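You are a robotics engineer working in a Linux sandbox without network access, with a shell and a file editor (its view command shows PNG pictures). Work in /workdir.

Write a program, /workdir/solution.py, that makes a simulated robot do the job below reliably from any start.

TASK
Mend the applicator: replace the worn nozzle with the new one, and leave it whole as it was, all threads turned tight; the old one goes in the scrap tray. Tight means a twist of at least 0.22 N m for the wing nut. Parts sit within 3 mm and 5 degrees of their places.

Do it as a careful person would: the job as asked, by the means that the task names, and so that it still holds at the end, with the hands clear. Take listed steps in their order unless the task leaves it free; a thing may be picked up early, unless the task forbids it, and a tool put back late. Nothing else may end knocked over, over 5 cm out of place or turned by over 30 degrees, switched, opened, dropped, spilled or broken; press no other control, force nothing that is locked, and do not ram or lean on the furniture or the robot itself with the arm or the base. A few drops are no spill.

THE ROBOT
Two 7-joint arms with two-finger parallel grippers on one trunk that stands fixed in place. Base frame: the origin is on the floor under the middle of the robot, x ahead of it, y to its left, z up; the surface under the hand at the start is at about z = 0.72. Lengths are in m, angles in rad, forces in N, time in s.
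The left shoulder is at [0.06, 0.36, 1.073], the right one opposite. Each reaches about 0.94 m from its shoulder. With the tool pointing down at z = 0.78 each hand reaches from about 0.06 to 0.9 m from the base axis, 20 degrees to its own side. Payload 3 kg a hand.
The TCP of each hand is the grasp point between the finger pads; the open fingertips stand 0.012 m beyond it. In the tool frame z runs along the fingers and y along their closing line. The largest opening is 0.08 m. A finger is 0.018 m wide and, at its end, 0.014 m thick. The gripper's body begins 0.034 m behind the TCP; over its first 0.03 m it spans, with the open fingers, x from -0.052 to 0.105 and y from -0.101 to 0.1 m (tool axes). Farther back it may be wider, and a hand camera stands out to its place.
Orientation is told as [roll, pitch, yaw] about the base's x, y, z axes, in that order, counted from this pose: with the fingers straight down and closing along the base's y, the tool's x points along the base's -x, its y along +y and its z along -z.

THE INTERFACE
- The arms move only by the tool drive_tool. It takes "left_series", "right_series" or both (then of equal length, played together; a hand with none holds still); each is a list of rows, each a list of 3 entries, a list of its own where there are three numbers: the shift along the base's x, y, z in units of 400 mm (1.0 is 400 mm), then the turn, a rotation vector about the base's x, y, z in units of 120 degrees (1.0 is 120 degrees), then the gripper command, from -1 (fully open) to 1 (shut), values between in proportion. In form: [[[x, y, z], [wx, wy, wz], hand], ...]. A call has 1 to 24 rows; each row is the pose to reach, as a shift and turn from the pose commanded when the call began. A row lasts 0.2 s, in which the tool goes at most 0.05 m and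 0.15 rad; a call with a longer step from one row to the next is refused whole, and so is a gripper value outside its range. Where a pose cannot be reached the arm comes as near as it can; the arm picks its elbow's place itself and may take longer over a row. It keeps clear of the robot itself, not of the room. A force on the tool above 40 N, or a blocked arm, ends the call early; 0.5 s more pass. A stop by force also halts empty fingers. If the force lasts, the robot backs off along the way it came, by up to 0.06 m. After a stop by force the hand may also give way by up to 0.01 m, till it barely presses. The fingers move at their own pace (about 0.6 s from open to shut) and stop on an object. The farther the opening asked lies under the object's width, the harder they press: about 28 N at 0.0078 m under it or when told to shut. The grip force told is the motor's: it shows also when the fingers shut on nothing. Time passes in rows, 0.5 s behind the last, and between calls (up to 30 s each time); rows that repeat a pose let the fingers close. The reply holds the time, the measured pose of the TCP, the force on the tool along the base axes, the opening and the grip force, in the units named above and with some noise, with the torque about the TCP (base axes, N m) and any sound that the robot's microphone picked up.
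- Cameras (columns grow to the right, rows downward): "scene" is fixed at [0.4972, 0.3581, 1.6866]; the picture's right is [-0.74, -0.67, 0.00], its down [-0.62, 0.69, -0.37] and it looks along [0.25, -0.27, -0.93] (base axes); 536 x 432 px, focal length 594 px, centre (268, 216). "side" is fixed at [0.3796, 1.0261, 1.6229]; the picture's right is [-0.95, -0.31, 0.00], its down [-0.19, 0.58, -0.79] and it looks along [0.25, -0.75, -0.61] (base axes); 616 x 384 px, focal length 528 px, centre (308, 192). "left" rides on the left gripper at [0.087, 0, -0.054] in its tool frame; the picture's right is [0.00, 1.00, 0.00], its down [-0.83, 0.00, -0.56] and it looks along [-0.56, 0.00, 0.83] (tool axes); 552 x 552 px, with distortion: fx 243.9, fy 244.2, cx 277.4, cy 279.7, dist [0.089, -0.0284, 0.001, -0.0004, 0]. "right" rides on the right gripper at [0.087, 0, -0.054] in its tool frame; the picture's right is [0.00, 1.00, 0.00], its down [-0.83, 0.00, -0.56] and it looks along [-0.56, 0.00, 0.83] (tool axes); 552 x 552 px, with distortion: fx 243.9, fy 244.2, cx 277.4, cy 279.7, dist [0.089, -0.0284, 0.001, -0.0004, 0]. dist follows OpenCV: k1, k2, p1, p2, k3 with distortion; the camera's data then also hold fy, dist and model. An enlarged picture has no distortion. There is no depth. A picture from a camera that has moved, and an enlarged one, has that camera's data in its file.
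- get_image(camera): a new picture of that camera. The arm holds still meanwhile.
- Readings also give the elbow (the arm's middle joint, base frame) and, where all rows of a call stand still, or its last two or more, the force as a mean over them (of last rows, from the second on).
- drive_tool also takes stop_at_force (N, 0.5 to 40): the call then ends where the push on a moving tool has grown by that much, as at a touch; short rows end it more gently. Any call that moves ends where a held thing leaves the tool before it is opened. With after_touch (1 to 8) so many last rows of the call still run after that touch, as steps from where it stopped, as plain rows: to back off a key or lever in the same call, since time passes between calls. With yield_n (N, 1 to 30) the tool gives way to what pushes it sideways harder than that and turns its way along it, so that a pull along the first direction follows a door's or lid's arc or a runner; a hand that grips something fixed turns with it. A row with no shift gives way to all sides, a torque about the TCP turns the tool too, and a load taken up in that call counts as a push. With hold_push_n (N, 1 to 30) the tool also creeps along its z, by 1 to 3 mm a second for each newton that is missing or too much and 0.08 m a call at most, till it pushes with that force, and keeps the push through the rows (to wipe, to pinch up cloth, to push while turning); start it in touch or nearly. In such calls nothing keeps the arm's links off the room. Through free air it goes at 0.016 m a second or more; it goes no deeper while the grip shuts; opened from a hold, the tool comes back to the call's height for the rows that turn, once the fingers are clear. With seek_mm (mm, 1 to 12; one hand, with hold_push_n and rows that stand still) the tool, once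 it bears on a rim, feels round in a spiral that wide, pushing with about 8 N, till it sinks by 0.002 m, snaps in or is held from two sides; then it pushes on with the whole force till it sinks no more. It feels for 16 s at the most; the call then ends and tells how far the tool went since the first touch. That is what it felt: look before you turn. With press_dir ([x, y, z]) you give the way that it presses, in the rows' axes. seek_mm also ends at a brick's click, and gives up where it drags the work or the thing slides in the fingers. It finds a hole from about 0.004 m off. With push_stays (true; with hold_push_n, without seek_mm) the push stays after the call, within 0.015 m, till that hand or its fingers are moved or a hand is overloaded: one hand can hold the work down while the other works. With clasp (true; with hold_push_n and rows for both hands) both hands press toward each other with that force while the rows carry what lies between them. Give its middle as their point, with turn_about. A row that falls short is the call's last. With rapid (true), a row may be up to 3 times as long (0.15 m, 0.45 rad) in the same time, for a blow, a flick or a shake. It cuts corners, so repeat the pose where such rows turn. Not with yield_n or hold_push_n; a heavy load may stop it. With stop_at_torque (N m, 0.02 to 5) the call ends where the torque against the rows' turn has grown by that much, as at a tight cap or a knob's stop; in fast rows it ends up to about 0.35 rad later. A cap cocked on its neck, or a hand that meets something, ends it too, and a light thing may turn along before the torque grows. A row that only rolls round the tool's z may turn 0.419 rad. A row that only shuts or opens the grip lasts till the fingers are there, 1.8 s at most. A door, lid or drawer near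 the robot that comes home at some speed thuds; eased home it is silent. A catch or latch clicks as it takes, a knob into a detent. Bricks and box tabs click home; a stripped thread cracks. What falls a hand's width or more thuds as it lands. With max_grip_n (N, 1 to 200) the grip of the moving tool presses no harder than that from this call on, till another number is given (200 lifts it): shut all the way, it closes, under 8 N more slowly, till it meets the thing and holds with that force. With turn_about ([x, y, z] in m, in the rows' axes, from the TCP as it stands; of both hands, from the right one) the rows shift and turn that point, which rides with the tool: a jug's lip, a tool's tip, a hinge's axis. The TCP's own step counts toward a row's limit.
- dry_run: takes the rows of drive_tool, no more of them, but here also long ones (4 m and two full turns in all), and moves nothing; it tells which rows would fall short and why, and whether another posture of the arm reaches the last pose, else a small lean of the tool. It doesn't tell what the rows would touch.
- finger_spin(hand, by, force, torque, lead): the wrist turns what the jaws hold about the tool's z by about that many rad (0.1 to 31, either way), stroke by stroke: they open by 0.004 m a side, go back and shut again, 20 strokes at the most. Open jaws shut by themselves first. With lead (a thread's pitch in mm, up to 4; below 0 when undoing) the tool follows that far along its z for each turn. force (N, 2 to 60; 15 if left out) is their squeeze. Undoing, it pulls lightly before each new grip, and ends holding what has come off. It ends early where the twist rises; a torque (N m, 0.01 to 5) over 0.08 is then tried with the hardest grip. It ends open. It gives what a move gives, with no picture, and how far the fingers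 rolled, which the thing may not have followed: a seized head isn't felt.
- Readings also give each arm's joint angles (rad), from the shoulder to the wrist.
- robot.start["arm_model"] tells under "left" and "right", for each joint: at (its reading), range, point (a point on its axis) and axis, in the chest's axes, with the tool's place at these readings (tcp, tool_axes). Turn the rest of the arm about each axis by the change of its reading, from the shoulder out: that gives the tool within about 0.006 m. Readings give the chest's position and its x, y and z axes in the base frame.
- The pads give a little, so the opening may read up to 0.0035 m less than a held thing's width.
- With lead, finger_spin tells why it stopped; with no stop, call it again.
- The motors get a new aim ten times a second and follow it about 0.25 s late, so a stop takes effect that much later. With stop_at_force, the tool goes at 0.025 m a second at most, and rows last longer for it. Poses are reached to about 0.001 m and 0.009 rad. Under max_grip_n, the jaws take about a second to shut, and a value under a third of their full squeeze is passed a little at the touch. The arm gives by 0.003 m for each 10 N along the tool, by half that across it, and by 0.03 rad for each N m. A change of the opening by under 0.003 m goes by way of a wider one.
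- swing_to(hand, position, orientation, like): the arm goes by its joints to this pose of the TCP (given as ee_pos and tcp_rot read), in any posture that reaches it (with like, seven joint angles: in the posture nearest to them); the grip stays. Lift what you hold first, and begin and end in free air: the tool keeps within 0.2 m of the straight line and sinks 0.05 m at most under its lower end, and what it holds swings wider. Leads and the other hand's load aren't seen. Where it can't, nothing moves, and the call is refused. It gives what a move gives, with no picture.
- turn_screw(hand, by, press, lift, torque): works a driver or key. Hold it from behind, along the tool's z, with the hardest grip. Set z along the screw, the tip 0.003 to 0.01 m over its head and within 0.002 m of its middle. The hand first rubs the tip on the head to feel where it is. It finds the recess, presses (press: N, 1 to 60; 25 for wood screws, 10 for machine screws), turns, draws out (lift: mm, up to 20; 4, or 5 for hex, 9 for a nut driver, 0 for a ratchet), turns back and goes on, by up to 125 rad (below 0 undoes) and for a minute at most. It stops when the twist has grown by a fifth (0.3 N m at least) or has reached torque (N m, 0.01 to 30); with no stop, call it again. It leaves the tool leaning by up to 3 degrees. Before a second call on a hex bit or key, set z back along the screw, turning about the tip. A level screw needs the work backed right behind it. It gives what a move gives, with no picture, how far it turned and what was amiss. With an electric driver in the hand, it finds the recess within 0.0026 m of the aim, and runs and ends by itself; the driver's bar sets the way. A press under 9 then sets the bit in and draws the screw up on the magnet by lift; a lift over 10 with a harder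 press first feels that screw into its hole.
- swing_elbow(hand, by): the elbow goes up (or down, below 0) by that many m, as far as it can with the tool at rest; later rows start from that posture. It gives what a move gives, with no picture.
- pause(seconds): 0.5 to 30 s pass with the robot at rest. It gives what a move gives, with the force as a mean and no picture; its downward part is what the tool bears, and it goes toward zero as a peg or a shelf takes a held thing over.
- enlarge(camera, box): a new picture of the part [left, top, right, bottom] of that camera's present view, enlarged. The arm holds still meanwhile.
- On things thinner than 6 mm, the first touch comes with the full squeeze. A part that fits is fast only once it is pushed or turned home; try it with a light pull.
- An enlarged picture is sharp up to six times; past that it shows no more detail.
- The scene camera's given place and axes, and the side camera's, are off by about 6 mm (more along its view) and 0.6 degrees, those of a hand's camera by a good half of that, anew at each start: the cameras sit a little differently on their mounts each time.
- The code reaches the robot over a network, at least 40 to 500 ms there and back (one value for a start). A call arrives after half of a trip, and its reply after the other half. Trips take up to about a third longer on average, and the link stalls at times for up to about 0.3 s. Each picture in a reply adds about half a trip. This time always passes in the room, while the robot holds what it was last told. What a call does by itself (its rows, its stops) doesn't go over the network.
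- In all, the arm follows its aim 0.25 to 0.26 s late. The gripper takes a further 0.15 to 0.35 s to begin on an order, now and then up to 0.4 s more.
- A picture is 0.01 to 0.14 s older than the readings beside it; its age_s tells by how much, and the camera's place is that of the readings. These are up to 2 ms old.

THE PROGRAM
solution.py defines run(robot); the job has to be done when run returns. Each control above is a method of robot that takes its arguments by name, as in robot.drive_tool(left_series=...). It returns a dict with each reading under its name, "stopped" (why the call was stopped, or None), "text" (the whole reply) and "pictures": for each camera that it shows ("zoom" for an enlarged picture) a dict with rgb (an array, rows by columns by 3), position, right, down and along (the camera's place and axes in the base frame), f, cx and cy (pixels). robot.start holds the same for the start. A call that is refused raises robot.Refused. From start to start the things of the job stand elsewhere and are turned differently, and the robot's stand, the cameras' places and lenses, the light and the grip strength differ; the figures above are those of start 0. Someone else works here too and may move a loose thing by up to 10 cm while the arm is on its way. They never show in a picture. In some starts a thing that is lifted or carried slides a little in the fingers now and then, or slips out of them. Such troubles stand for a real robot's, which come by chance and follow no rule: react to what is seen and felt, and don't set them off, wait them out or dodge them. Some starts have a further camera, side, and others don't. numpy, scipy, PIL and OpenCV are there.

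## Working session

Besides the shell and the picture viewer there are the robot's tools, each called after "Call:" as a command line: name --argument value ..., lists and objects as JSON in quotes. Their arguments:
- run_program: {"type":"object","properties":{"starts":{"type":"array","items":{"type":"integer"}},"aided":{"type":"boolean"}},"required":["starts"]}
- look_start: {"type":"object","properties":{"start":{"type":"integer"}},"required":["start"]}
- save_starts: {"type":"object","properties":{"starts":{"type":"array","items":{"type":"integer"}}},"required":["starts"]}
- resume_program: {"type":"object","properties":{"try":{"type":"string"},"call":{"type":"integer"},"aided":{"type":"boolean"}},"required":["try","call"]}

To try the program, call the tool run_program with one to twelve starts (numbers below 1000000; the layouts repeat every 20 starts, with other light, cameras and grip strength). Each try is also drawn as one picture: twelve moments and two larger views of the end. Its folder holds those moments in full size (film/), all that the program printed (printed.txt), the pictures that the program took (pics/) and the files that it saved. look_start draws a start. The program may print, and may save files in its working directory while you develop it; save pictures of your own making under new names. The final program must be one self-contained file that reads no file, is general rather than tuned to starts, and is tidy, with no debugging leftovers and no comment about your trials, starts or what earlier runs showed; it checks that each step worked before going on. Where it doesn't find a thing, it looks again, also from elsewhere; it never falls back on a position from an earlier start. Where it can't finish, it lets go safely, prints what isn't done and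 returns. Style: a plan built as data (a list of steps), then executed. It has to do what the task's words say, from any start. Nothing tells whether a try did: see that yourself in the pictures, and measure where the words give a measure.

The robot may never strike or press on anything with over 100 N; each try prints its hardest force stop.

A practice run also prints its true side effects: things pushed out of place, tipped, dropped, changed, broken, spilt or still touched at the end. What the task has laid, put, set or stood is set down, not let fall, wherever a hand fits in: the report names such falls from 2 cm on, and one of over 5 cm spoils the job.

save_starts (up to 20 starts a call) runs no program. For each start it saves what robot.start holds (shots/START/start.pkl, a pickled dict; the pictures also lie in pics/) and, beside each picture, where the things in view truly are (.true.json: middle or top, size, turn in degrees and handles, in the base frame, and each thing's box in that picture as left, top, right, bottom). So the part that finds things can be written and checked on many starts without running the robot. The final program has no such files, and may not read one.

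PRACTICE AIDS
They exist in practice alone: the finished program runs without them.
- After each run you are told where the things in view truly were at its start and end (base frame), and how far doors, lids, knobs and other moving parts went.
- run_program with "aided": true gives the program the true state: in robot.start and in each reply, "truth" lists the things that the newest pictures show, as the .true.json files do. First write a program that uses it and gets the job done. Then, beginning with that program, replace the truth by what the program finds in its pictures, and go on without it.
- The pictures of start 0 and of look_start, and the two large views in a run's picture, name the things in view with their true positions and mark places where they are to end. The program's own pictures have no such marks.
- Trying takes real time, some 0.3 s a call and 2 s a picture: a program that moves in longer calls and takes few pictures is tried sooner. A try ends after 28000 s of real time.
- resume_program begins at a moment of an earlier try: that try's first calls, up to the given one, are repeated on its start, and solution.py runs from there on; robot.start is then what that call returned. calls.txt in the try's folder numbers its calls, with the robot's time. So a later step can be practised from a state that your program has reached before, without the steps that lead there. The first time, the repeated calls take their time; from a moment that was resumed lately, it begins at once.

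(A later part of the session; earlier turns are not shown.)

```bash
cd /workdir && cat src/f_steps.py; cat chain.py; cat ed.py; cat build.sh
```

```text
# ---------------------------------------------------------------- the job

STUD_SIDE = {'left nut': -1, 'right nut': 1}
HUB_WIDTH, NUT_OPENING = 0.017, 0.034
TIGHT = 0.22            # N m, as the task asks
TIGHTEN_TO = 0.65


class Job(Worker):
    """The steps of the plan. Each can be called again after a Trouble."""

    def __init__(self, robot):
        super().__init__(robot)
        self.parts = {name: Part(name, kind) for name, kind in [
            ('clamp plate', CLAMP_PLATE), ('worn nozzle', WORN_NOZZLE), ('new nozzle', NEW_NOZZLE),
            ('left nut', WING_NUT), ('right nut', WING_NUT), ('scrap tray', SCRAP_TRAY)]}
        self.undone = dict.fromkeys(STUD_SIDE, 0.0)  # radians by which each nut stands above its seat
        self.thread = dict.fromkeys(STUD_SIDE, PI)   # radians from each nut's seat to its thread's end, at most
        self.on_stud = set(STUD_SIDE)

    # Getting ready.

    def clear_right_arm(self):
        arm = Arm(self.robot, 'right')
        arm.move(Aim(*(arm.shoulder + (0.29, -0.14, -0.02))))

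    def picture_from(self, *aims):
        self.arm.move(*aims, hold=2)
        return self.look()

    def find_plate(self):
        """Pictures from high above the bench, and the clamp plate's pose in them."""
        views, plain = [], replace(CLAMP_PLATE, creases=())
        height = BENCH_ABOUT + PLATE_SEAT
        for x in (0.58, 0.68, 0.48):
            views += [self.picture_from(Aim(x, y, BENCH_ABOUT + 0.29)) for y in (0.32, 0.12, -0.08)]
            centres = clumps(plain, views, (), between(SPACE[..., 2] - height, -0.009, 0.021))
            for score, plate in best_first(locate(plain, views, (), height, centre, False)[0] for centre in centres):
                if score > 0.48:
                    return views, pose(plate[:3, 3], wrap(heading(plate) + PI / 2, PI) - PI / 2)
        raise Trouble('the applicator is nowhere to be seen')

    def survey(self):
        """Calibrate the camera on the applicator, feel its height, find the parts and map the bench."""
        views, plate = self.find_plate()
        x, y, z = plate[:3, 3]
        high, near = Aim(x, y, z + 0.20), Aim(x, y, z + 0.095)
        views += [self.picture_from(high.but(x=x - 0.04, y=y - 0.2, yaw=-PI / 2)),
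                  self.picture_from(high.but(y=y + 0.05, yaw=-PI / 2))]
        close = [self.picture_from(near.but(yaw=yaw)) for yaw in (-PI / 2, -0.5, 0.5, 1.4)]
        x, y = calibrate(views + close, plate)[0][:2, 3]
        tip = z + NOZZLE_SEAT + 0.061 + 0.012
        self.arm.move(Aim(x, y, tip + 0.025, 1.4), Aim(x, y, tip + 0.025, 1.4, opening=0.0))
        if not self.arm.lower(tip - 0.03):
            raise Trouble('the hand did not feel the nozzle where it was seen')
        plate[2, 3] += self.arm.at.z - tip
        self.arm.move(near.but(yaw=1.4, opening=0.0))
        views += close + [self.picture_from(high.but(yaw=1.4)),
                          self.picture_from(high.but(x=x - 0.04, y=y - 0.2, yaw=1.2))]
        for _ in range(2):
            self.applicator, self.correction = calibrate(views, plate)
            plate = self.applicator
            for view in views:
                view.correct(self.correction)
        self.note_seats()
        for name in ('clamp plate', 'worn nozzle', *STUD_SIDE):
            self.parts[name].frame = self.seats[name].copy()
        for view in views:
            self.mark_known(view)
        for name in STUD_SIDE:
            self.see_wings(self.parts[name], close)
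        if not self.confirm(self.parts['clamp plate'], close):
            raise Trouble('what was taken for the applicator does not look like it')
        self.map_bench(views)

    def map_bench(self, views):
        loose = [self.parts['new nozzle'], self.parts['scrap tray']]
        for part in loose:
            part.frame = None
            found = self.sightings(part, views, self.likely_places(part, views), False)
            part.frame = found[0][1] if found and found[0][0] > SURE else None
        self.bench = Bench(views, self.level, self.solids())
        for part in loose:
            if part.frame is None:
                self.search(part)
                self.bench = Bench(views, self.level, self.solids())

    def note_seats(self):
        socket = shifted(self.applicator, UP * NOZZLE_SEAT)
        self.seats = {'clamp plate': self.applicator, 'worn nozzle': socket, 'new nozzle': socket}
        for name, side in STUD_SIDE.items():
            self.seats[name] = self.applicator @ pose((side * STUD_SPAN, 0, NUT_SEAT))

    def see_wings(self, nut, views):
        """Find which way the wings of a nut on its stud point."""
        frames = [pose(nut.frame[:3, 3], yaw) for yaw in np.arange(0, PI, PI / 24)]
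        nut.frame = max(frames, key=lambda frame: agreement(WING_NUT, frame, views))

    # The nuts.

    def find_nut(self, name):
        """The nut of this name. If it has been lost, look for it and note whether it is on its stud."""
        nut, seat = self.parts[name], self.seats[name]
        if nut.lost:
            self.search(nut)
            if (apart(nut.frame, seat) < 0.004 and lean(nut.frame) < 0.25
                    and 0 < nut.frame[2, 3] - seat[2, 3] + 0.004 < STUD_TOP - NUT_SEAT + 0.003):
                self.on_stud.add(name)
            else:
                self.on_stud.discard(name)
        return nut

    def stroke_ends(self, nut):
        """The hand's yaws between which it turns a nut."""
        high = self.arm.bearing(self.seats[nut.name][:3, 3]) + 1.7
        return high - PI, high

    def nut_aim(self, nut, yaw):
        x, y, z = self.seats[nut.name][:3, 3]
        return Aim(x, y, z + self.undone[nut.name] * THREAD_LEAD + WING_NUT.grip_height, yaw, opening=NUT_OPENING)

    def grip_nut(self, nut, yaw):
        """Take the fingers over the wings to this yaw, and shut them on the hub."""
        arm, goal = self.arm, self.nut_aim(nut, yaw)
        above = goal.raised(0.026)
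        if np.linalg.norm(np.subtract(arm.aim[:3], goal[:3])) < 0.008:
            arm.move(arm.aim.but(opening=NUT_OPENING), above.but(yaw=arm.aim.yaw), above, goal.raised(0.012), goal,
                     goal.but(opening=0.0), turn=0.4)
        else:
            self.travel(above)
            self.see_wings(nut, [self.look()])
            goal = goal.but(yaw=yaw + wrap(heading(nut.frame) - yaw, PI))
            arm.move(goal.raised(0.026))
            self.descend(goal)
            arm.set_opening(0.0)
        if abs(arm.at.opening - HUB_WIDTH) > 0.004:
            nut.lost = True
            raise Trouble(f'the fingers did not close on the hub of the {nut.name}')

    def turn_nut(self, nut, yaw, **how):
        """Turn the gripped nut until the hand has this yaw, following the thread."""
        arm, start = self.arm, self.arm.aim
        stopped = arm.move(start.but(yaw=yaw).raised((yaw - start.yaw) * THREAD_LEAD), **how)
        self.undone[nut.name] += arm.aim.yaw - start.yaw
        nut.frame = pose(self.seats[nut.name][:3, 3] + UP * self.undone[nut.name] * THREAD_LEAD, arm.aim.yaw)
        return stopped

    def feel_stud(self, name):
        """Correct a stud's place by the side force on the hand that grips its nut."""
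        self.seats[name][:2, 3] += np.clip(0.4 * (self.arm.GIVE * self.arm.force)[:2], -0.0004, 0.0004)

    def thread_holds(self):
        """Pull lightly on the gripped nut."""
        before = self.arm.at.z
        self.arm.move(self.arm.aim.raised(0.0035), hold=2)
        return self.arm.at.z - before < 0.0014

    def unscrew(self, name):
        """Turn a nut until it lifts off its stud."""
        nut = self.find_nut(name)
        low, high = self.stroke_ends(nut)
        for _ in range(30):
            if name not in self.on_stud:
                return
            self.grip_nut(nut, low - 0.4 + (heading(nut.frame) - low + 0.4) % PI)
            if self.undone[name] < 0.8:
                self.turn_nut(nut, min(self.arm.aim.yaw + 0.8, high), turn=0.07)
            if self.undone[name] < self.thread[name]:   # else it has been off before, and sits loose
                self.turn_nut(nut, high, turn=0.4, stop_at_torque=0.3)
                self.feel_stud(name)
            if self.thread_holds():
                self.thread[name] = self.undone[name] + PI
                continue
            self.undone[name] = self.thread[name]
            self.on_stud.remove(name)
            self.hold(nut, pose(UP * WING_NUT.grip_height), True)
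            if self.arm.move(self.arm.aim.raised(0.014), step=0.003, stop_at_force=7) and self.arm.force[2] < -2:
                self.held = None
                self.on_stud.add(name)
                self.thread[name] += PI
                self.arm.move(self.nut_aim(nut, self.arm.aim.yaw).but(opening=0.0))
            self.check_hold()
        raise Trouble(f'the {name} does not come off')

    def remove_nut(self, name):
        self.unscrew(name)
        self.put_aside(name)

    def put_on_stud(self, name):
        """Stand a nut on its stud and turn it until a pull shows that the thread has caught."""
        nut = self.find_nut(name)
        low, high = self.stroke_ends(nut)
        if name not in self.on_stud:
            start = self.seats[name][:3, 3] + UP * self.thread[name] * THREAD_LEAD
            places = [(pose(start, high + spin), 0.0) for spin in WING_NUT.spins]
            self.take(nut, places)
            seat = min(places, key=lambda place: abs(self.aim_to_put(place[0]).yaw - high))[0]
            self.push_home(seat, self.applicator[2, 3] + STUD_TOP - start[2], 0.0035)
            self.on_stud.add(name)
        for _ in range(3):
            self.undone[name] = self.thread[name]
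            for _ in range(2):
                self.grip_nut(nut, high + 0.4 - (high + 0.4 - heading(nut.frame)) % PI)
                self.arm.move(self.arm.aim.raised(-0.001))
                self.turn_nut(nut, low, turn=0.3)
            self.arm.move(self.arm.aim.raised(0.001))
            if self.thread_holds():
                return
            self.arm.lower(self.arm.aim.z - 0.006)
        self.on_stud.remove(name)
        raise Trouble(f'the thread of the {name} does not catch')

    def threaded_nut(self, name):
        nut = self.find_nut(name)
        if name not in self.on_stud:
            self.put_on_stud(name)
        return nut

    def leave_nut(self):
        self.arm.set_opening(NUT_OPENING)
        self.back_off()

    def run_down(self, name):
        """Turn a nut nearly down to where it sat, so that the plate stays level."""
        nut = self.threaded_nut(name)
        low, high = self.stroke_ends(nut)
        while self.undone[name] > PI + 0.3:
            self.grip_nut(nut, high + 0.4 - (high + 0.4 - heading(nut.frame)) % PI)
            if self.turn_nut(nut, max(low, self.arm.aim.yaw - self.undone[name] + PI), turn=0.4, stop_at_torque=0.3):
                break
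        self.leave_nut()

    def tighten(self, name):
        """Turn a nut till it resists, then in small steps till it bears a steady twist well above tight."""
        arm, nut = self.arm, self.threaded_nut(name)
        low, high = self.stroke_ends(nut)
        while self.undone[name] > -6 * PI:
            self.grip_nut(nut, high + 0.8 - (high + 0.8 - heading(nut.frame)) % PI)
            resists = self.turn_nut(nut, low, turn=0.07, stop_at_torque=0.4)
            while resists and arm.aim.yaw > low - 0.5:
                self.turn_nut(nut, arm.aim.yaw - 0.07, hold=3)
                if arm.twist > TIGHTEN_TO:
                    print(f'the {name} is tight: it bore {arm.twist:.2f} N m ({TIGHT} asked)')
                    arm.move(arm.aim.but(yaw=arm.aim.yaw + 0.12))
                    self.leave_nut()
                    return
        raise Trouble(f'the {name} does not get tight')

    # The other parts.

    def reserve_room(self):
        """Keep room for the worn nozzle in the tray, and the best bare spot for the plate and the fingers."""
        plate = self.parts['clamp plate']
        self.reserved[self.parts['worn nozzle']] = [turned((0, 0.025), (0.061, 0.025))], self.tray_places(0.01)[0][0]
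        place = self.best_move(plate, usual_grips(CLAMP_PLATE), self.free_places(plate)).place
        self.reserved[plate] = PLATE + [box((-0.01, 0.01), (-0.05, 0.05), (0, 0.012))], place

    def put_aside(self, name):
        part = self.parts[name]
        self.take(part, self.free_places(part))
        self.set_down(self.choose_place(self.free_places(part)))

    def clear_plate(self):
        """Find the plate and, if it lies on or against the applicator, put it aside."""
        plate = self.parts['clamp plate']
        if plate.lost:
            self.search(plate)
        if self.held or plate.kind.centre(plate.frame)[2] > self.level + 0.015:
            self.put_aside(plate.name)

    def tray_places(self, nearest=0.0):
        """Poses for a nozzle in the tray, from its middle toward the arm."""
        at = self.parts['scrap tray'].frame[:3, 3] + UP * TRAY_FLOOR
        bearing = self.arm.bearing(at)
        return [(pose(at - off * np.array([np.cos(bearing), np.sin(bearing), 0]), spin), 12 * off)
                for off in (nearest, 0.012, 0.024) for spin in WORN_NOZZLE.spins]

    def in_tray(self, part):
        x, y, z = carry(inv(self.parts['scrap tray'].frame), part.kind.centre(part.frame))
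        return max(abs(x), abs(y)) < 0.052 and z < 0.04

    def scrap_worn_nozzle(self):
        worn, tray = self.parts['worn nozzle'], self.parts['scrap tray']
        if worn.lost:
            self.search(worn)
        if not self.held and self.in_tray(worn) and sum(apart(worn.frame, old) < 0.06 for old in worn.awkward) > 2:
            print('the worn nozzle fell into the tray and cannot be gripped there; it stays as it lies')
            return
        self.take(worn, self.tray_places(), look=not self.is_seated(worn))
        for _ in range(4):
            if tray.lost:
                self.search(tray)
            planned = tray.frame
            self.travel(self.aim_to_put(self.choose_place(self.tray_places())).raised(0.045))
            tray.lost = not self.confirm(tray, [self.look()])
            if not tray.lost and apart(planned, tray.frame) < 0.01:
                break
        else:
            raise Trouble('the scrap tray does not stay where it was seen')
        self.set_down(self.choose_place(self.tray_places()))
        if not self.in_tray(worn):
            raise Trouble('the worn nozzle is not in the tray')

    def is_seated(self, part):
        off = np.linalg.norm(part.frame[:3, 3] - self.seats[part.name][:3, 3])
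        return not part.lost and part is not self.held and off < 0.003 and lean(part.frame) < np.radians(5)

    def fit_part(self, name, spins, entry):
        """Fetch a part, push it home at one of the (spin, extra cost) pairs and see that it sits there."""
        part, seat = self.parts[name], self.seats[name]
        if part.lost or self.is_seated(part) and not self.examine(part, seat):
            self.search(part)
        if self.is_seated(part):
            return
        places = [(seat @ pose(yaw=spin), extra) for spin, extra in spins]
        self.take(part, places)
        self.push_home(self.choose_place(places), entry, 0.004)
        part.frame = pose(seat[:3, 3], heading(part.frame))
        self.back_off()
        if not (self.confirm(part, [self.look()]) and self.is_seated(part)):
            part.lost = True
            raise Trouble(f'the {name} does not sit in its place')

    def fit_new_nozzle(self):
        self.fit_part('new nozzle', [(spin, 0.0) for spin in NEW_NOZZLE.spins], BODY_TOP - NOZZLE_SEAT)

    def fit_plate(self):
        self.fit_part('clamp plate', [(0.0, 0.0), (PI, 8.0)], NOZZLE_SEAT + 0.061)

    def inspect(self):
        """Measure from all sides how the parts sit."""
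        views = self.views_round(self.applicator[:2, 3], 0.165)
        for name in ('clamp plate', 'new nozzle', *STUD_SIDE):
            part = self.parts[name]
            if part.kind is WING_NUT:
                self.see_wings(part, views)
            seen = self.confirm(part, views, FREE if part.kind is CLAMP_PLATE else SHIFTS)
            off = np.linalg.norm(part.frame[:3, 3] - self.seats[name][:3, 3])
            if not seen or off > 0.003 or lean(part.frame) > np.radians(5):
                raise Trouble(f'the {name} is not seen in its place')
            print(f'the {name} sits {off * 1000:.1f} mm from its place and leans {np.degrees(lean(part.frame)):.1f} deg')

    def look_into_tray(self):
        """See that the worn nozzle is still in the tray; if not, put it there again."""
        worn, tray = self.parts['worn nozzle'], self.parts['scrap tray']
        if not self.held:
            views = self.views_round(tray.frame[:2, 3], 0.15)
            for part in (tray, worn):
                if part.lost or not self.confirm(part, views):
                    self.search(part)
        if self.held or not self.in_tray(worn):
            self.scrap_worn_nozzle()

    # Coming away.

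    def recover(self):
        """After a Trouble: get the hand into free air, with whatever it still holds."""
        arm = self.arm
        if mishap := self.review_hold():
            print(mishap)
        if not self.held:
            if arm.aim.opening == 0 and arm.at.opening > 0.004:     # the fingers may have caught something else
                arm.move(arm.aim, hold=2)
                arm.lower(arm.aim.z - 0.05 * (arm.at.opening > 0.004))
            arm.set_opening(float(np.clip(arm.at.opening + 0.017, NUT_OPENING, 0.08)))
        arm.move(arm.within_reach(arm.aim.raised(0.04)), step=0.005, stop_at_force=15)
        self.check_hold()

    def let_go(self):
        """Put down whatever is held."""
        if self.held:
            try:
                self.set_down(self.choose_place(self.better_places(self.held, self.free_places(self.held))))
            except Trouble:
                if self.held:
                    self.arm.lower(self.level, step=0.004)
                    self.release()

    def withdraw(self):
        arm = self.arm
        arm.move(arm.within_reach(arm.aim.but(z=max(arm.aim.z, arm.home.z - 0.05))), arm.home)


class Step(NamedTuple):
    words: str
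    action: callable
    args: tuple = ()
    repairs: tuple = ()     # steps that set things right again before another attempt


PLATE_ASIDE = Step('put the clamp plate aside', Job.clear_plate)
FIT_NOZZLE = Step('fit the new nozzle', Job.fit_new_nozzle)
PLAN = [
    Step('move the right arm out of the way', Job.clear_right_arm),
    Step('survey the bench', Job.survey),
    Step('find room for the parts', Job.reserve_room),
    Step('unscrew the left nut and put it aside', Job.remove_nut, ('left nut',)),
    Step('unscrew the right nut and put it aside', Job.remove_nut, ('right nut',)),
    PLATE_ASIDE,
    Step('put the worn nozzle in the scrap tray', Job.scrap_worn_nozzle),
    FIT_NOZZLE,
    Step('fit the clamp plate', Job.fit_plate, repairs=(PLATE_ASIDE, FIT_NOZZLE)),
    Step('start the left nut on its stud', Job.put_on_stud, ('left nut',)),
    Step('run the left nut down', Job.run_down, ('left nut',)),
    Step('start the right nut on its stud', Job.put_on_stud, ('right nut',)),
    Step('run the right nut down', Job.run_down, ('right nut',)),
    Step('tighten the right nut', Job.tighten, ('right nut',)),
    Step('tighten the left nut', Job.tighten, ('left nut',)),
    Step('try the right nut again', Job.tighten, ('right nut',)),
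    Step('inspect the applicator', Job.inspect),
    Step('look into the scrap tray', Job.look_into_tray),
]
ATTEMPTS = 7


def carry_out(job, step):
    """Whether the step could be done within a few attempts."""
    for attempt in range(ATTEMPTS):
        try:
            if attempt:
                job.recover()
                if not all(carry_out(job, repair) for repair in step.repairs):
                    return False
            step.action(job, *step.args)
            return True
        except Trouble as trouble:
            print(f'{step.words}: {trouble}')
    return False


def run(robot):
    job = Job(robot)
    left = list(PLAN)
    while left and carry_out(job, left[0]):
        print(f'done: {left.pop(0).words}')
    if left:
        carry_out(job, Step('let go', Job.recover))
        carry_out(job, Step('put down what is held', Job.let_go))
        print('NOT DONE: ' + '; '.join(step.words for step in left))
    carry_out(job, Step('withdraw the hand', Job.withdraw))
# offline: how many moves till a fallen part is in a usual grip
exec(open('t12.py').read().split("if __name__")[0])
from collections import Counter
name=sys.argv[1]; N=int(sys.argv[2]); tot=Counter(); T0=time.time()
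for run in sys.argv[3:]:
    j,views=survey_views(run); j.bench=Bench(views,j.level,j.solids()); j.reserved={}; j.note_seats(); j.reserve_room()
    rng=np.random.default_rng(int(run.split('start')[1])); p=j.parts[name]; kind=p.kind; out=[]
    if 'nut' in name: goals=[(pose(j.seats[name][:3,3]+0.008*UP,j.stroke_ends(p)[1]+s),0) for s in (0,PI)]
    else:
        for n,xy in (('left nut',(0.6,0.4)),('right nut',(0.6,0.45)),('clamp plate',(0.7,0.45))): j.parts[n].lost=True
        j.reserved={}; goals=j.tray_places() if 'worn' in name else [(j.seats[name]@pose(yaw=s),0) for s in kind.spins]
        if 'new' in name: j.parts['worn nozzle'].lost=True
    H=j.bench.painted(j.bench.ground,j.solids(without=p))
    for i in range(N):
        ways=[(r,0) for r in kind.rests[1:]]+([(PI/2,PI/2)] if 'nut' in name else [])
        roll,spin=ways[i%len(ways)]
        while True:
            xy=np.array([rng.uniform(0.55,0.78),j.applicator[1,3]+rng.uniform(-0.25,0.1)])
            f=kind.resting(pose(yaw=rng.uniform(-PI,PI),roll=roll)@pose(yaw=spin),xy,j.level)
            if j.bench.lookup(H,carry(f,kind.points)).max()<j.level+0.005: break
        p.frame=f; p.awkward=[]; j.bumps=[]; s=f'{np.degrees(roll):.0f}{"w" if spin else ""}@{xy[0]:.2f},{xy[1]:.2f}:'; n=0
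        for n in range(10):
            m,usual=j.choose_move(p,goals)
            if m.crowding>CRAMPED:
                d=j.best_move(p,presses(kind,p.frame),j.drag_places(p))
                if d.crowding<=CRAMPED: j.bumps.append(p.frame@d.grip.frame); p.frame=d.place; s+=' drag'; continue
                if m.crowding>HOPELESS: s+=' HOPELESS'; n=99; break
                s+=' FEEL'
            if usual: break
            p.frame=kind.settled(m.place,j.level); s+=f' {np.degrees(lean(m.place)):.0f}({m.crowding:.0f})'
        tot[n]+=1; out.append(s)
    print(run[4:],' | '.join(out),flush=True)
print(sorted(tot.items()),f'{time.time()-T0:.0f}s')
A,B,C,D,E_,F,Z=['src/'+x for x in ('a_head.py','b_vision.py','c_bench.py','d_arm.py','e_job.py','f_steps.py','z_dev.py')]
def sub(f,a,b):
    s=open(f).read(); assert s.count(a)==1,(f,s.count(a),a); open(f,'w').write(s.replace(a,b))
def span(f,a,z,b):
    s=open(f).read(); assert s.count(a)==1,(f,s.count(a),a); i=s.index(a); j=s.index(z,i+len(a)); open(f,'w').write(s[:i]+b+s[j:])
#!/bin/bash
cd /workdir
if [ "$1" = dev ]; then cat src/[a-z]_*.py $2 > solution.py; else cat src/[a-y]_*.py > solution.py; fi
python -c "import ast;ast.parse(open('solution.py').read())" && wc -l solution.py
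```

```bash
cd /workdir && cat src/d_arm.py && diff src_v3/e_job.py src/e_job.py | head -220; cat c2.py
```

```text
# ---------------------------------------------------------------- an arm

class Aim(NamedTuple):
    """A pose of the hand with its opening. The yaw is not wrapped: the wrist cannot go right round."""
    x: float
    y: float
    z: float
    yaw: float = 0.0
    pitch: float = 0.0
    roll: float = 0.0
    opening: float = 0.08

    @property
    def frame(self):
        return pose(self[:3], self.yaw, self.pitch, self.roll)

    def but(self, **changes):
        return self._replace(**changes)

    def raised(self, by):
        return self._replace(z=self.z + by)


class Arm:
    """Moves one hand to absolute aims and keeps track of the pose last commanded."""
    ROWS = 24
    SHORT = 'the hand fell short of its aim'
    GIVE = np.array([0.00015, 0.00015, 0.0003])     # m for each N
    WRIST_MIDDLE, WRIST_PLAY = -0.785, 2.5          # the hand's yaw, counted from the arm's bearing
    UPPER_ARM, FOREARM, REACH = 0.3265, 0.3925, 0.94

    def __init__(self, robot, side):
        self.robot, self.side = robot, side
        start = robot.start
        self.shoulder = np.add(start['chest position'], start['arm_model'][side]['point'][1])
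        self.aim, self.home = Aim(0, 0, 0), Aim(*(self.shoulder + (0.45, -0.05, -0.05)))
        self.read(start)
        self.aim, self.first_joints = self.at, self.joints

    def read(self, reply):
        def reading(name):
            return reply[f'{self.side}_{name}']
        roll, pitch, yaw = reading('tcp_rot')
        yaw = self.aim.yaw + wrap(yaw - self.aim.yaw)
        self.at = Aim(*reading('ee_pos'), yaw, pitch, roll, reading('grip_width'))
        self.joints = np.array(reading('joint angles'))
        self.force = np.array(reading('wrist_force'))
        self.twist = reading('wrist_torque')[2]
        self.stopped = reply['stopped']
        self.emptied = 'left the tool' in (self.stopped or '')

    def bearing(self, at):
        """The direction of a place from the shoulder."""
        return np.arctan2(at[..., 1] - self.shoulder[1], at[..., 0] - self.shoulder[0])

    def aim_for(self, frame, opening):
        roll, pitch, yaw = Rotation.from_matrix(frame[:3, :3]).as_euler('xyz')
        middle = self.bearing(frame[:3, 3]) + self.WRIST_MIDDLE
        return Aim(*frame[:3, 3], middle + wrap(yaw - middle), pitch, roll, opening)

    def wrists(self, frames):
        """Where the wrist is for each of these hand poses: behind the hand, and aside toward the shoulder."""
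        axes = frames[:, :3, 2]
        behind = frames[:, :3, 3] + 0.207 * axes
        aside = np.cross(axes, np.cross(self.shoulder - behind, axes))
        return behind + 0.088 * aside / (np.linalg.norm(aside, axis=1, keepdims=True) + 1e-9)

    def spare_reach(self, frames):
        """How much nearer than its full stretch the arm holds each of these hand poses."""
        return self.UPPER_ARM + self.FOREARM - np.linalg.norm(self.wrists(frames) - self.shoulder, axis=1)

    def wrist_bend(self, frames):
        """By how much the hand points farther back than the forearm does, the elbow being up."""
        span = self.wrists(frames) - self.shoulder
        length, out = np.linalg.norm(span, axis=1), np.linalg.norm(span[:, :2], axis=1)
        cosine = (length ** 2 + self.FOREARM ** 2 - self.UPPER_ARM ** 2) / (2 * self.FOREARM * length)
        dip = np.arctan2(-span[:, 2], out) + np.arccos(np.clip(cosine, -1, 1)) + 0.212
        return PI / 2 + np.arctan2((frames[:, :2, 2] * span[:, :2]).sum(1) / out, frames[:, 2, 2]) - dip

    def within_reach(self, aim):
        """The aim, drawn toward the shoulder if the arm would have to stretch for it."""
        short = max(0.014 - self.spare_reach(aim.frame[None])[0], 0)
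        bearing = self.bearing(np.array(aim[:3]))
        return aim.but(x=aim.x - short * np.cos(bearing), y=aim.y - short * np.sin(bearing))

    def strain(self, frames):
        """How awkward these hand poses are for the arm; from about 10 on they are out of its range."""
        spare = self.spare_reach(frames)
        yaw = np.arctan2(-frames[:, 0, 1], frames[:, 1, 1]) - self.bearing(frames[:, :3, 3])
        return (np.interp(spare, [-0.1, 0.004, 0.010, 0.030], [100, 10, 0.5, 0])
                + 20 * (np.abs(wrap(yaw - self.WRIST_MIDDLE)) > self.WRIST_PLAY) + 0.05 * np.abs(wrap(yaw))
                + np.interp(np.arccos(np.clip(frames[:, 2, 2], -1, 1)), [0, 1.1, 1.25, PI], [0, 1.1, 20, 100])
                + np.interp(self.wrist_bend(frames), [-0.46, -0.42, -0.25], [20, 1, 0]) + 20 * np.abs(frames[:, 2, 1]))

    def move(self, *aims, step=0.04, turn=0.14, hold=0, **guards):
        """Go straight from aim to aim. Returns whether one of the given guards ended the move."""
        path = [np.array(self.aim)]
        for aim in aims:
            start, change = path[-1], np.array(aim) - path[-1]
            count = max(np.linalg.norm(change[:3]) / step, np.abs(change[3:6]).sum() / turn, 1)
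            path += [start + change * share for share in np.linspace(0, 1, int(np.ceil(count)) + 1)[1:]]
        path = path[1:] + [path[-1]] * hold
        for rows in np.array_split(np.array(path), np.ceil(len(path) / self.ROWS)):
            self.drive([Aim(*row) for row in rows], guards)
            if self.stopped == self.SHORT:
                raise OutOfReach(self.SHORT)
            if self.emptied or self.stopped and not guards:
                raise Trouble(f'a move was stopped ({self.stopped})')
            if self.stopped:
                return True
        return False

    def drive(self, aims, guards):
        """One call of drive_tool."""
        origin, spin, rows = self.aim, np.zeros(3), []
        for aim in aims:
            turn = Rotation.from_matrix(aim.frame[:3, :3] @ origin.frame[:3, :3].T).as_rotvec()
            other_way = turn * (1 - 2 * PI / max(np.linalg.norm(turn), 1e-9))
            spin = min(turn, other_way, key=lambda way: np.linalg.norm(way - spin))
            rows.append([(np.subtract(aim[:3], origin[:3]) / 0.4).tolist(), (spin / np.radians(120)).tolist(),
                         float(np.clip(1 - aim.opening / 0.04, -1, 1))])
        self.aim = aims[-1]
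        try:
            self.read(self.robot.drive_tool(**{f'{self.side}_series': rows}, **guards))
        except self.robot.Refused as reason:
            self.aim = origin
            raise Trouble(f'a move was refused ({reason})')
        aim, felt = np.array(self.aim), np.array(self.at.but(opening=self.aim.opening))
        felt[:3] -= self.GIVE * self.force
        if 'hold_push_n' in guards:
            aim[:3] = felt[:3]
        elif self.stopped and 'the measured one' in self.stopped:
            aim = np.array(self.at.but(opening=self.aim.opening))
        elif self.stopped:
            aim = np.where(np.abs(aim - felt) > 0.0015, felt, aim)
        elif np.linalg.norm(felt[:3] - aim[:3]) > 0.006 or np.abs(felt - aim)[3:6].max() > 0.15:
            aim, self.stopped = felt, self.SHORT
        elif np.linalg.norm(self.force) < 3 and abs(self.twist) < 0.15:
            aim += 0.25 * (felt - aim)
        self.aim = Aim(*aim)

    @property
    def wound_up(self):
        """Whether the joints that turn the upper arm have drifted toward their ends."""
        return np.abs(self.joints - self.first_joints)[[0, 2]].max() > 2.0

    def unwind(self, aim):
        """Swing to an aim in free air, in a posture like the first."""
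        try:
            reply = self.robot.swing_to(hand=self.side, position=list(aim[:3]), like=self.first_joints.tolist(),
                                        orientation=[aim.roll, aim.pitch, aim.yaw])
        except self.robot.Refused as reason:
            raise Trouble(f'a swing was refused ({reason})')
        self.aim = aim
        self.read(reply)
        self.aim = self.at.but(opening=aim.opening)

    def set_opening(self, opening):
        self.move(self.aim.but(opening=opening))

    def lower(self, z, step=0.002):
        """Go down to z, or till something is touched. Returns whether it was."""
        return self.move(self.aim.but(z=z), step=step, stop_at_force=4)
69c69,70
<         points = hand_points(self.arm.at.opening if self.held else max(aim.opening for aim in aims))
---
>         opening = self.arm.at.opening if self.held else max(aim.opening for aim in aims)
>         points = hand_points(opening, opening)
235a237
> TOPPLE = 0.65       # a part that is let go at this tilt from lying on its side falls on its side
258c260
<         """A function that tells how bad hand poses at a part are, for lack of room or of reach."""
---
>         """A function that tells how bad a grip is at each of a part's poses, for lack of room or of reach."""
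267c269
<         def cost(frames, opening, extra=0.0, limit=OUT):
---
>         def cost(poses, grip, extra=0.0, limit=OUT):
269c271,272
<             strain, points = self.arm.strain(frames), hand_points(opening)
---
>             frames = poses @ grip.frame
>             strain, points = self.arm.strain(frames), hand_points(grip.opening, grip.width)
286c289
<         here = [0.0 if held else cost((part.frame @ grip.frame)[None], grip.opening)[0] for grip in grips]
---
>         here = [0.0 if held else cost(part.frame[None], grip)[0] for grip in grips]
292c295
<             totals = first + cost_there(frames @ grip.frame, grip.opening, extra, min(best.cost - first, OUT))
---
>             totals = first + cost_there(frames, grip, extra, min(best.cost - first, OUT))
330,331c333,334
<     def with_righting(self, part, places):
<         """These like places for a lying part, with the cost of gripping it there so that it can be stood up."""
---
>     def with_onward(self, part, places, goals):
>         """These like places, with the cost of gripping the part once it has settled there and going on to a goal."""
333,341d335
<         frames, extra = map(np.array, zip(*places))
<         x, y, _ = tilt_axis(frames[0])
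<         at = np.maximum(kind.centre(frames[0]), (-1, -1, self.level + 0.018))
<         hands = [pose(at, np.arctan2(-x, y), 0.8), pose(at, np.arctan2(x, -y), -0.5)]
<         return zip(frames, np.min([cost(frames @ inv(frames[0]) @ hand, 0.06, extra) for hand in hands], axis=0))
< 
<     def with_regrip(self, part, places, goals):
<         """The places with the cost of a usual grip, once the part has settled there, that leads on to the goals."""
<         cost, grips = self.cost_function(part), usual_grips(part.kind)
343,346c337,341
<         upright = np.array([pose((*frame[:2, 3], self.level), heading(frame)) for frame in frames])
<         return zip(frames, np.min([cost(upright @ grip.frame, grip.opening, extra)
<                                    + min(cost(ends @ grip.frame, grip.opening, end_extra - end_extra.min()).min(), 10)
<                                    for grip in grips[::1 + len(grips) // 20]], axis=0))
---
>         settled = frames @ inv(frames[0]) @ kind.settled(frames[0], self.level)
>         grips = usual_grips(kind) if lean(settled[0]) < 0.1 else makeshift_grips(kind, settled[0], 2)
>         grips = grips[::1 + len(grips) // 80]
>         onward = np.array([grip.extra + min(cost(ends, grip, end_extra).min(), end_extra.min() + 10) for grip in grips])
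>         return zip(frames, np.min([cost(settled, grips[i], extra) + onward[i] for i in np.argsort(onward)[:20]], axis=0))
349,350c344,345
<         """Places in the open for a part that lies or is held badly; the more upright, the better."""
<         kind, places = part.kind, []
---
>         """Places in the open for a part that lies or is held badly, with the cost of the moves that are left."""
>         kind, places, least = part.kind, [], min(extra for _, extra in goals)
352,354c347,348
<             standing = self.with_regrip(part, self.free_places(part, share * kind.rights_from, 4), goals)
<             places += [(frame, extra + share) for frame, extra in standing]
<         onward = min(extra for _, extra in places)
---
>             standing = self.with_onward(part, self.free_places(part, share * kind.rights_from, 4), goals)
>             places += [(frame, extra - least + share) for frame, extra in standing]
357,358c351,353
<                 lying = self.with_righting(part, self.free_places(part, rest, 4))
<                 places += [(frame, extra + onward + 3 + 1.5 * rest) for frame, extra in lying]
---
>                 tilt = rest + TOPPLE * (lean(part.frame) > rest + 2 * TOPPLE)
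>                 lying = self.with_onward(part, self.free_places(part, tilt, 4), places)
>                 places += [(shifted(frame, 0.008 * UP), extra + 3) for frame, extra in lying]
371,372c366
<             cost(frames @ grip.frame, grip.opening, grip.extra)
<             for grip in makeshift_grips(part.kind, part.frame)[::5]], axis=0)))
---
>             cost(frames, grip, grip.extra) for grip in makeshift_grips(part.kind, part.frame)[::5]], axis=0)))
437c431
<         if abs(width - grip.width) > 0.005 if usual else width < 0.004:
---
>         if abs(width - grip.width) > 0.005 if usual else width < 0.6 * grip.width:
exec(open('t12.py').read().split("if __name__")[0])
j,views=survey_views('030_start24'); j.bench=Bench(views,j.level,j.solids()); j.reserved={}; j.note_seats(); j.reserve_room()
name='right nut'; p=j.parts[name]; kind=p.kind
goals=[(pose(j.seats[name][:3,3]+0.008*UP,j.stroke_ends(p)[1]+s),0) for s in (0,PI)]
p.frame=kind.resting(pose(yaw=1.5,roll=PI),np.array([0.62,0.0]),j.level)
t=time.time(); P=j.better_places(p,goals); print(time.time()-t)
by={}
for f,e in P: by.setdefault(round(np.degrees(lean(f))),[]).append((f,e))
G=makeshift_grips(kind,p.frame); print(len(G))
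cost=j.cost_function(p)
for k,v in by.items():
    b=min(v,key=lambda x:x[1]); print(k,len(v),round(b[1],1),np.round(b[0][:3,3],2))
for g in makeshift_grips(kind,p.frame,2):
    h=p.frame@g.frame; out=[]
    for k,v in by.items():
        fr,ex=map(np.array,zip(*v)); c=cost(fr,g,ex); out.append(f'{k}:{c.min():.1f}')
    print(np.round(h[2,3],3),np.round(np.degrees(j.arm.aim_for(h,0)[3:6])),f'w {g.width:.3f} o {g.opening:.3f} x {g.extra:.1f} here {cost(p.frame[None],g)[0]:.1f}',*out)
```

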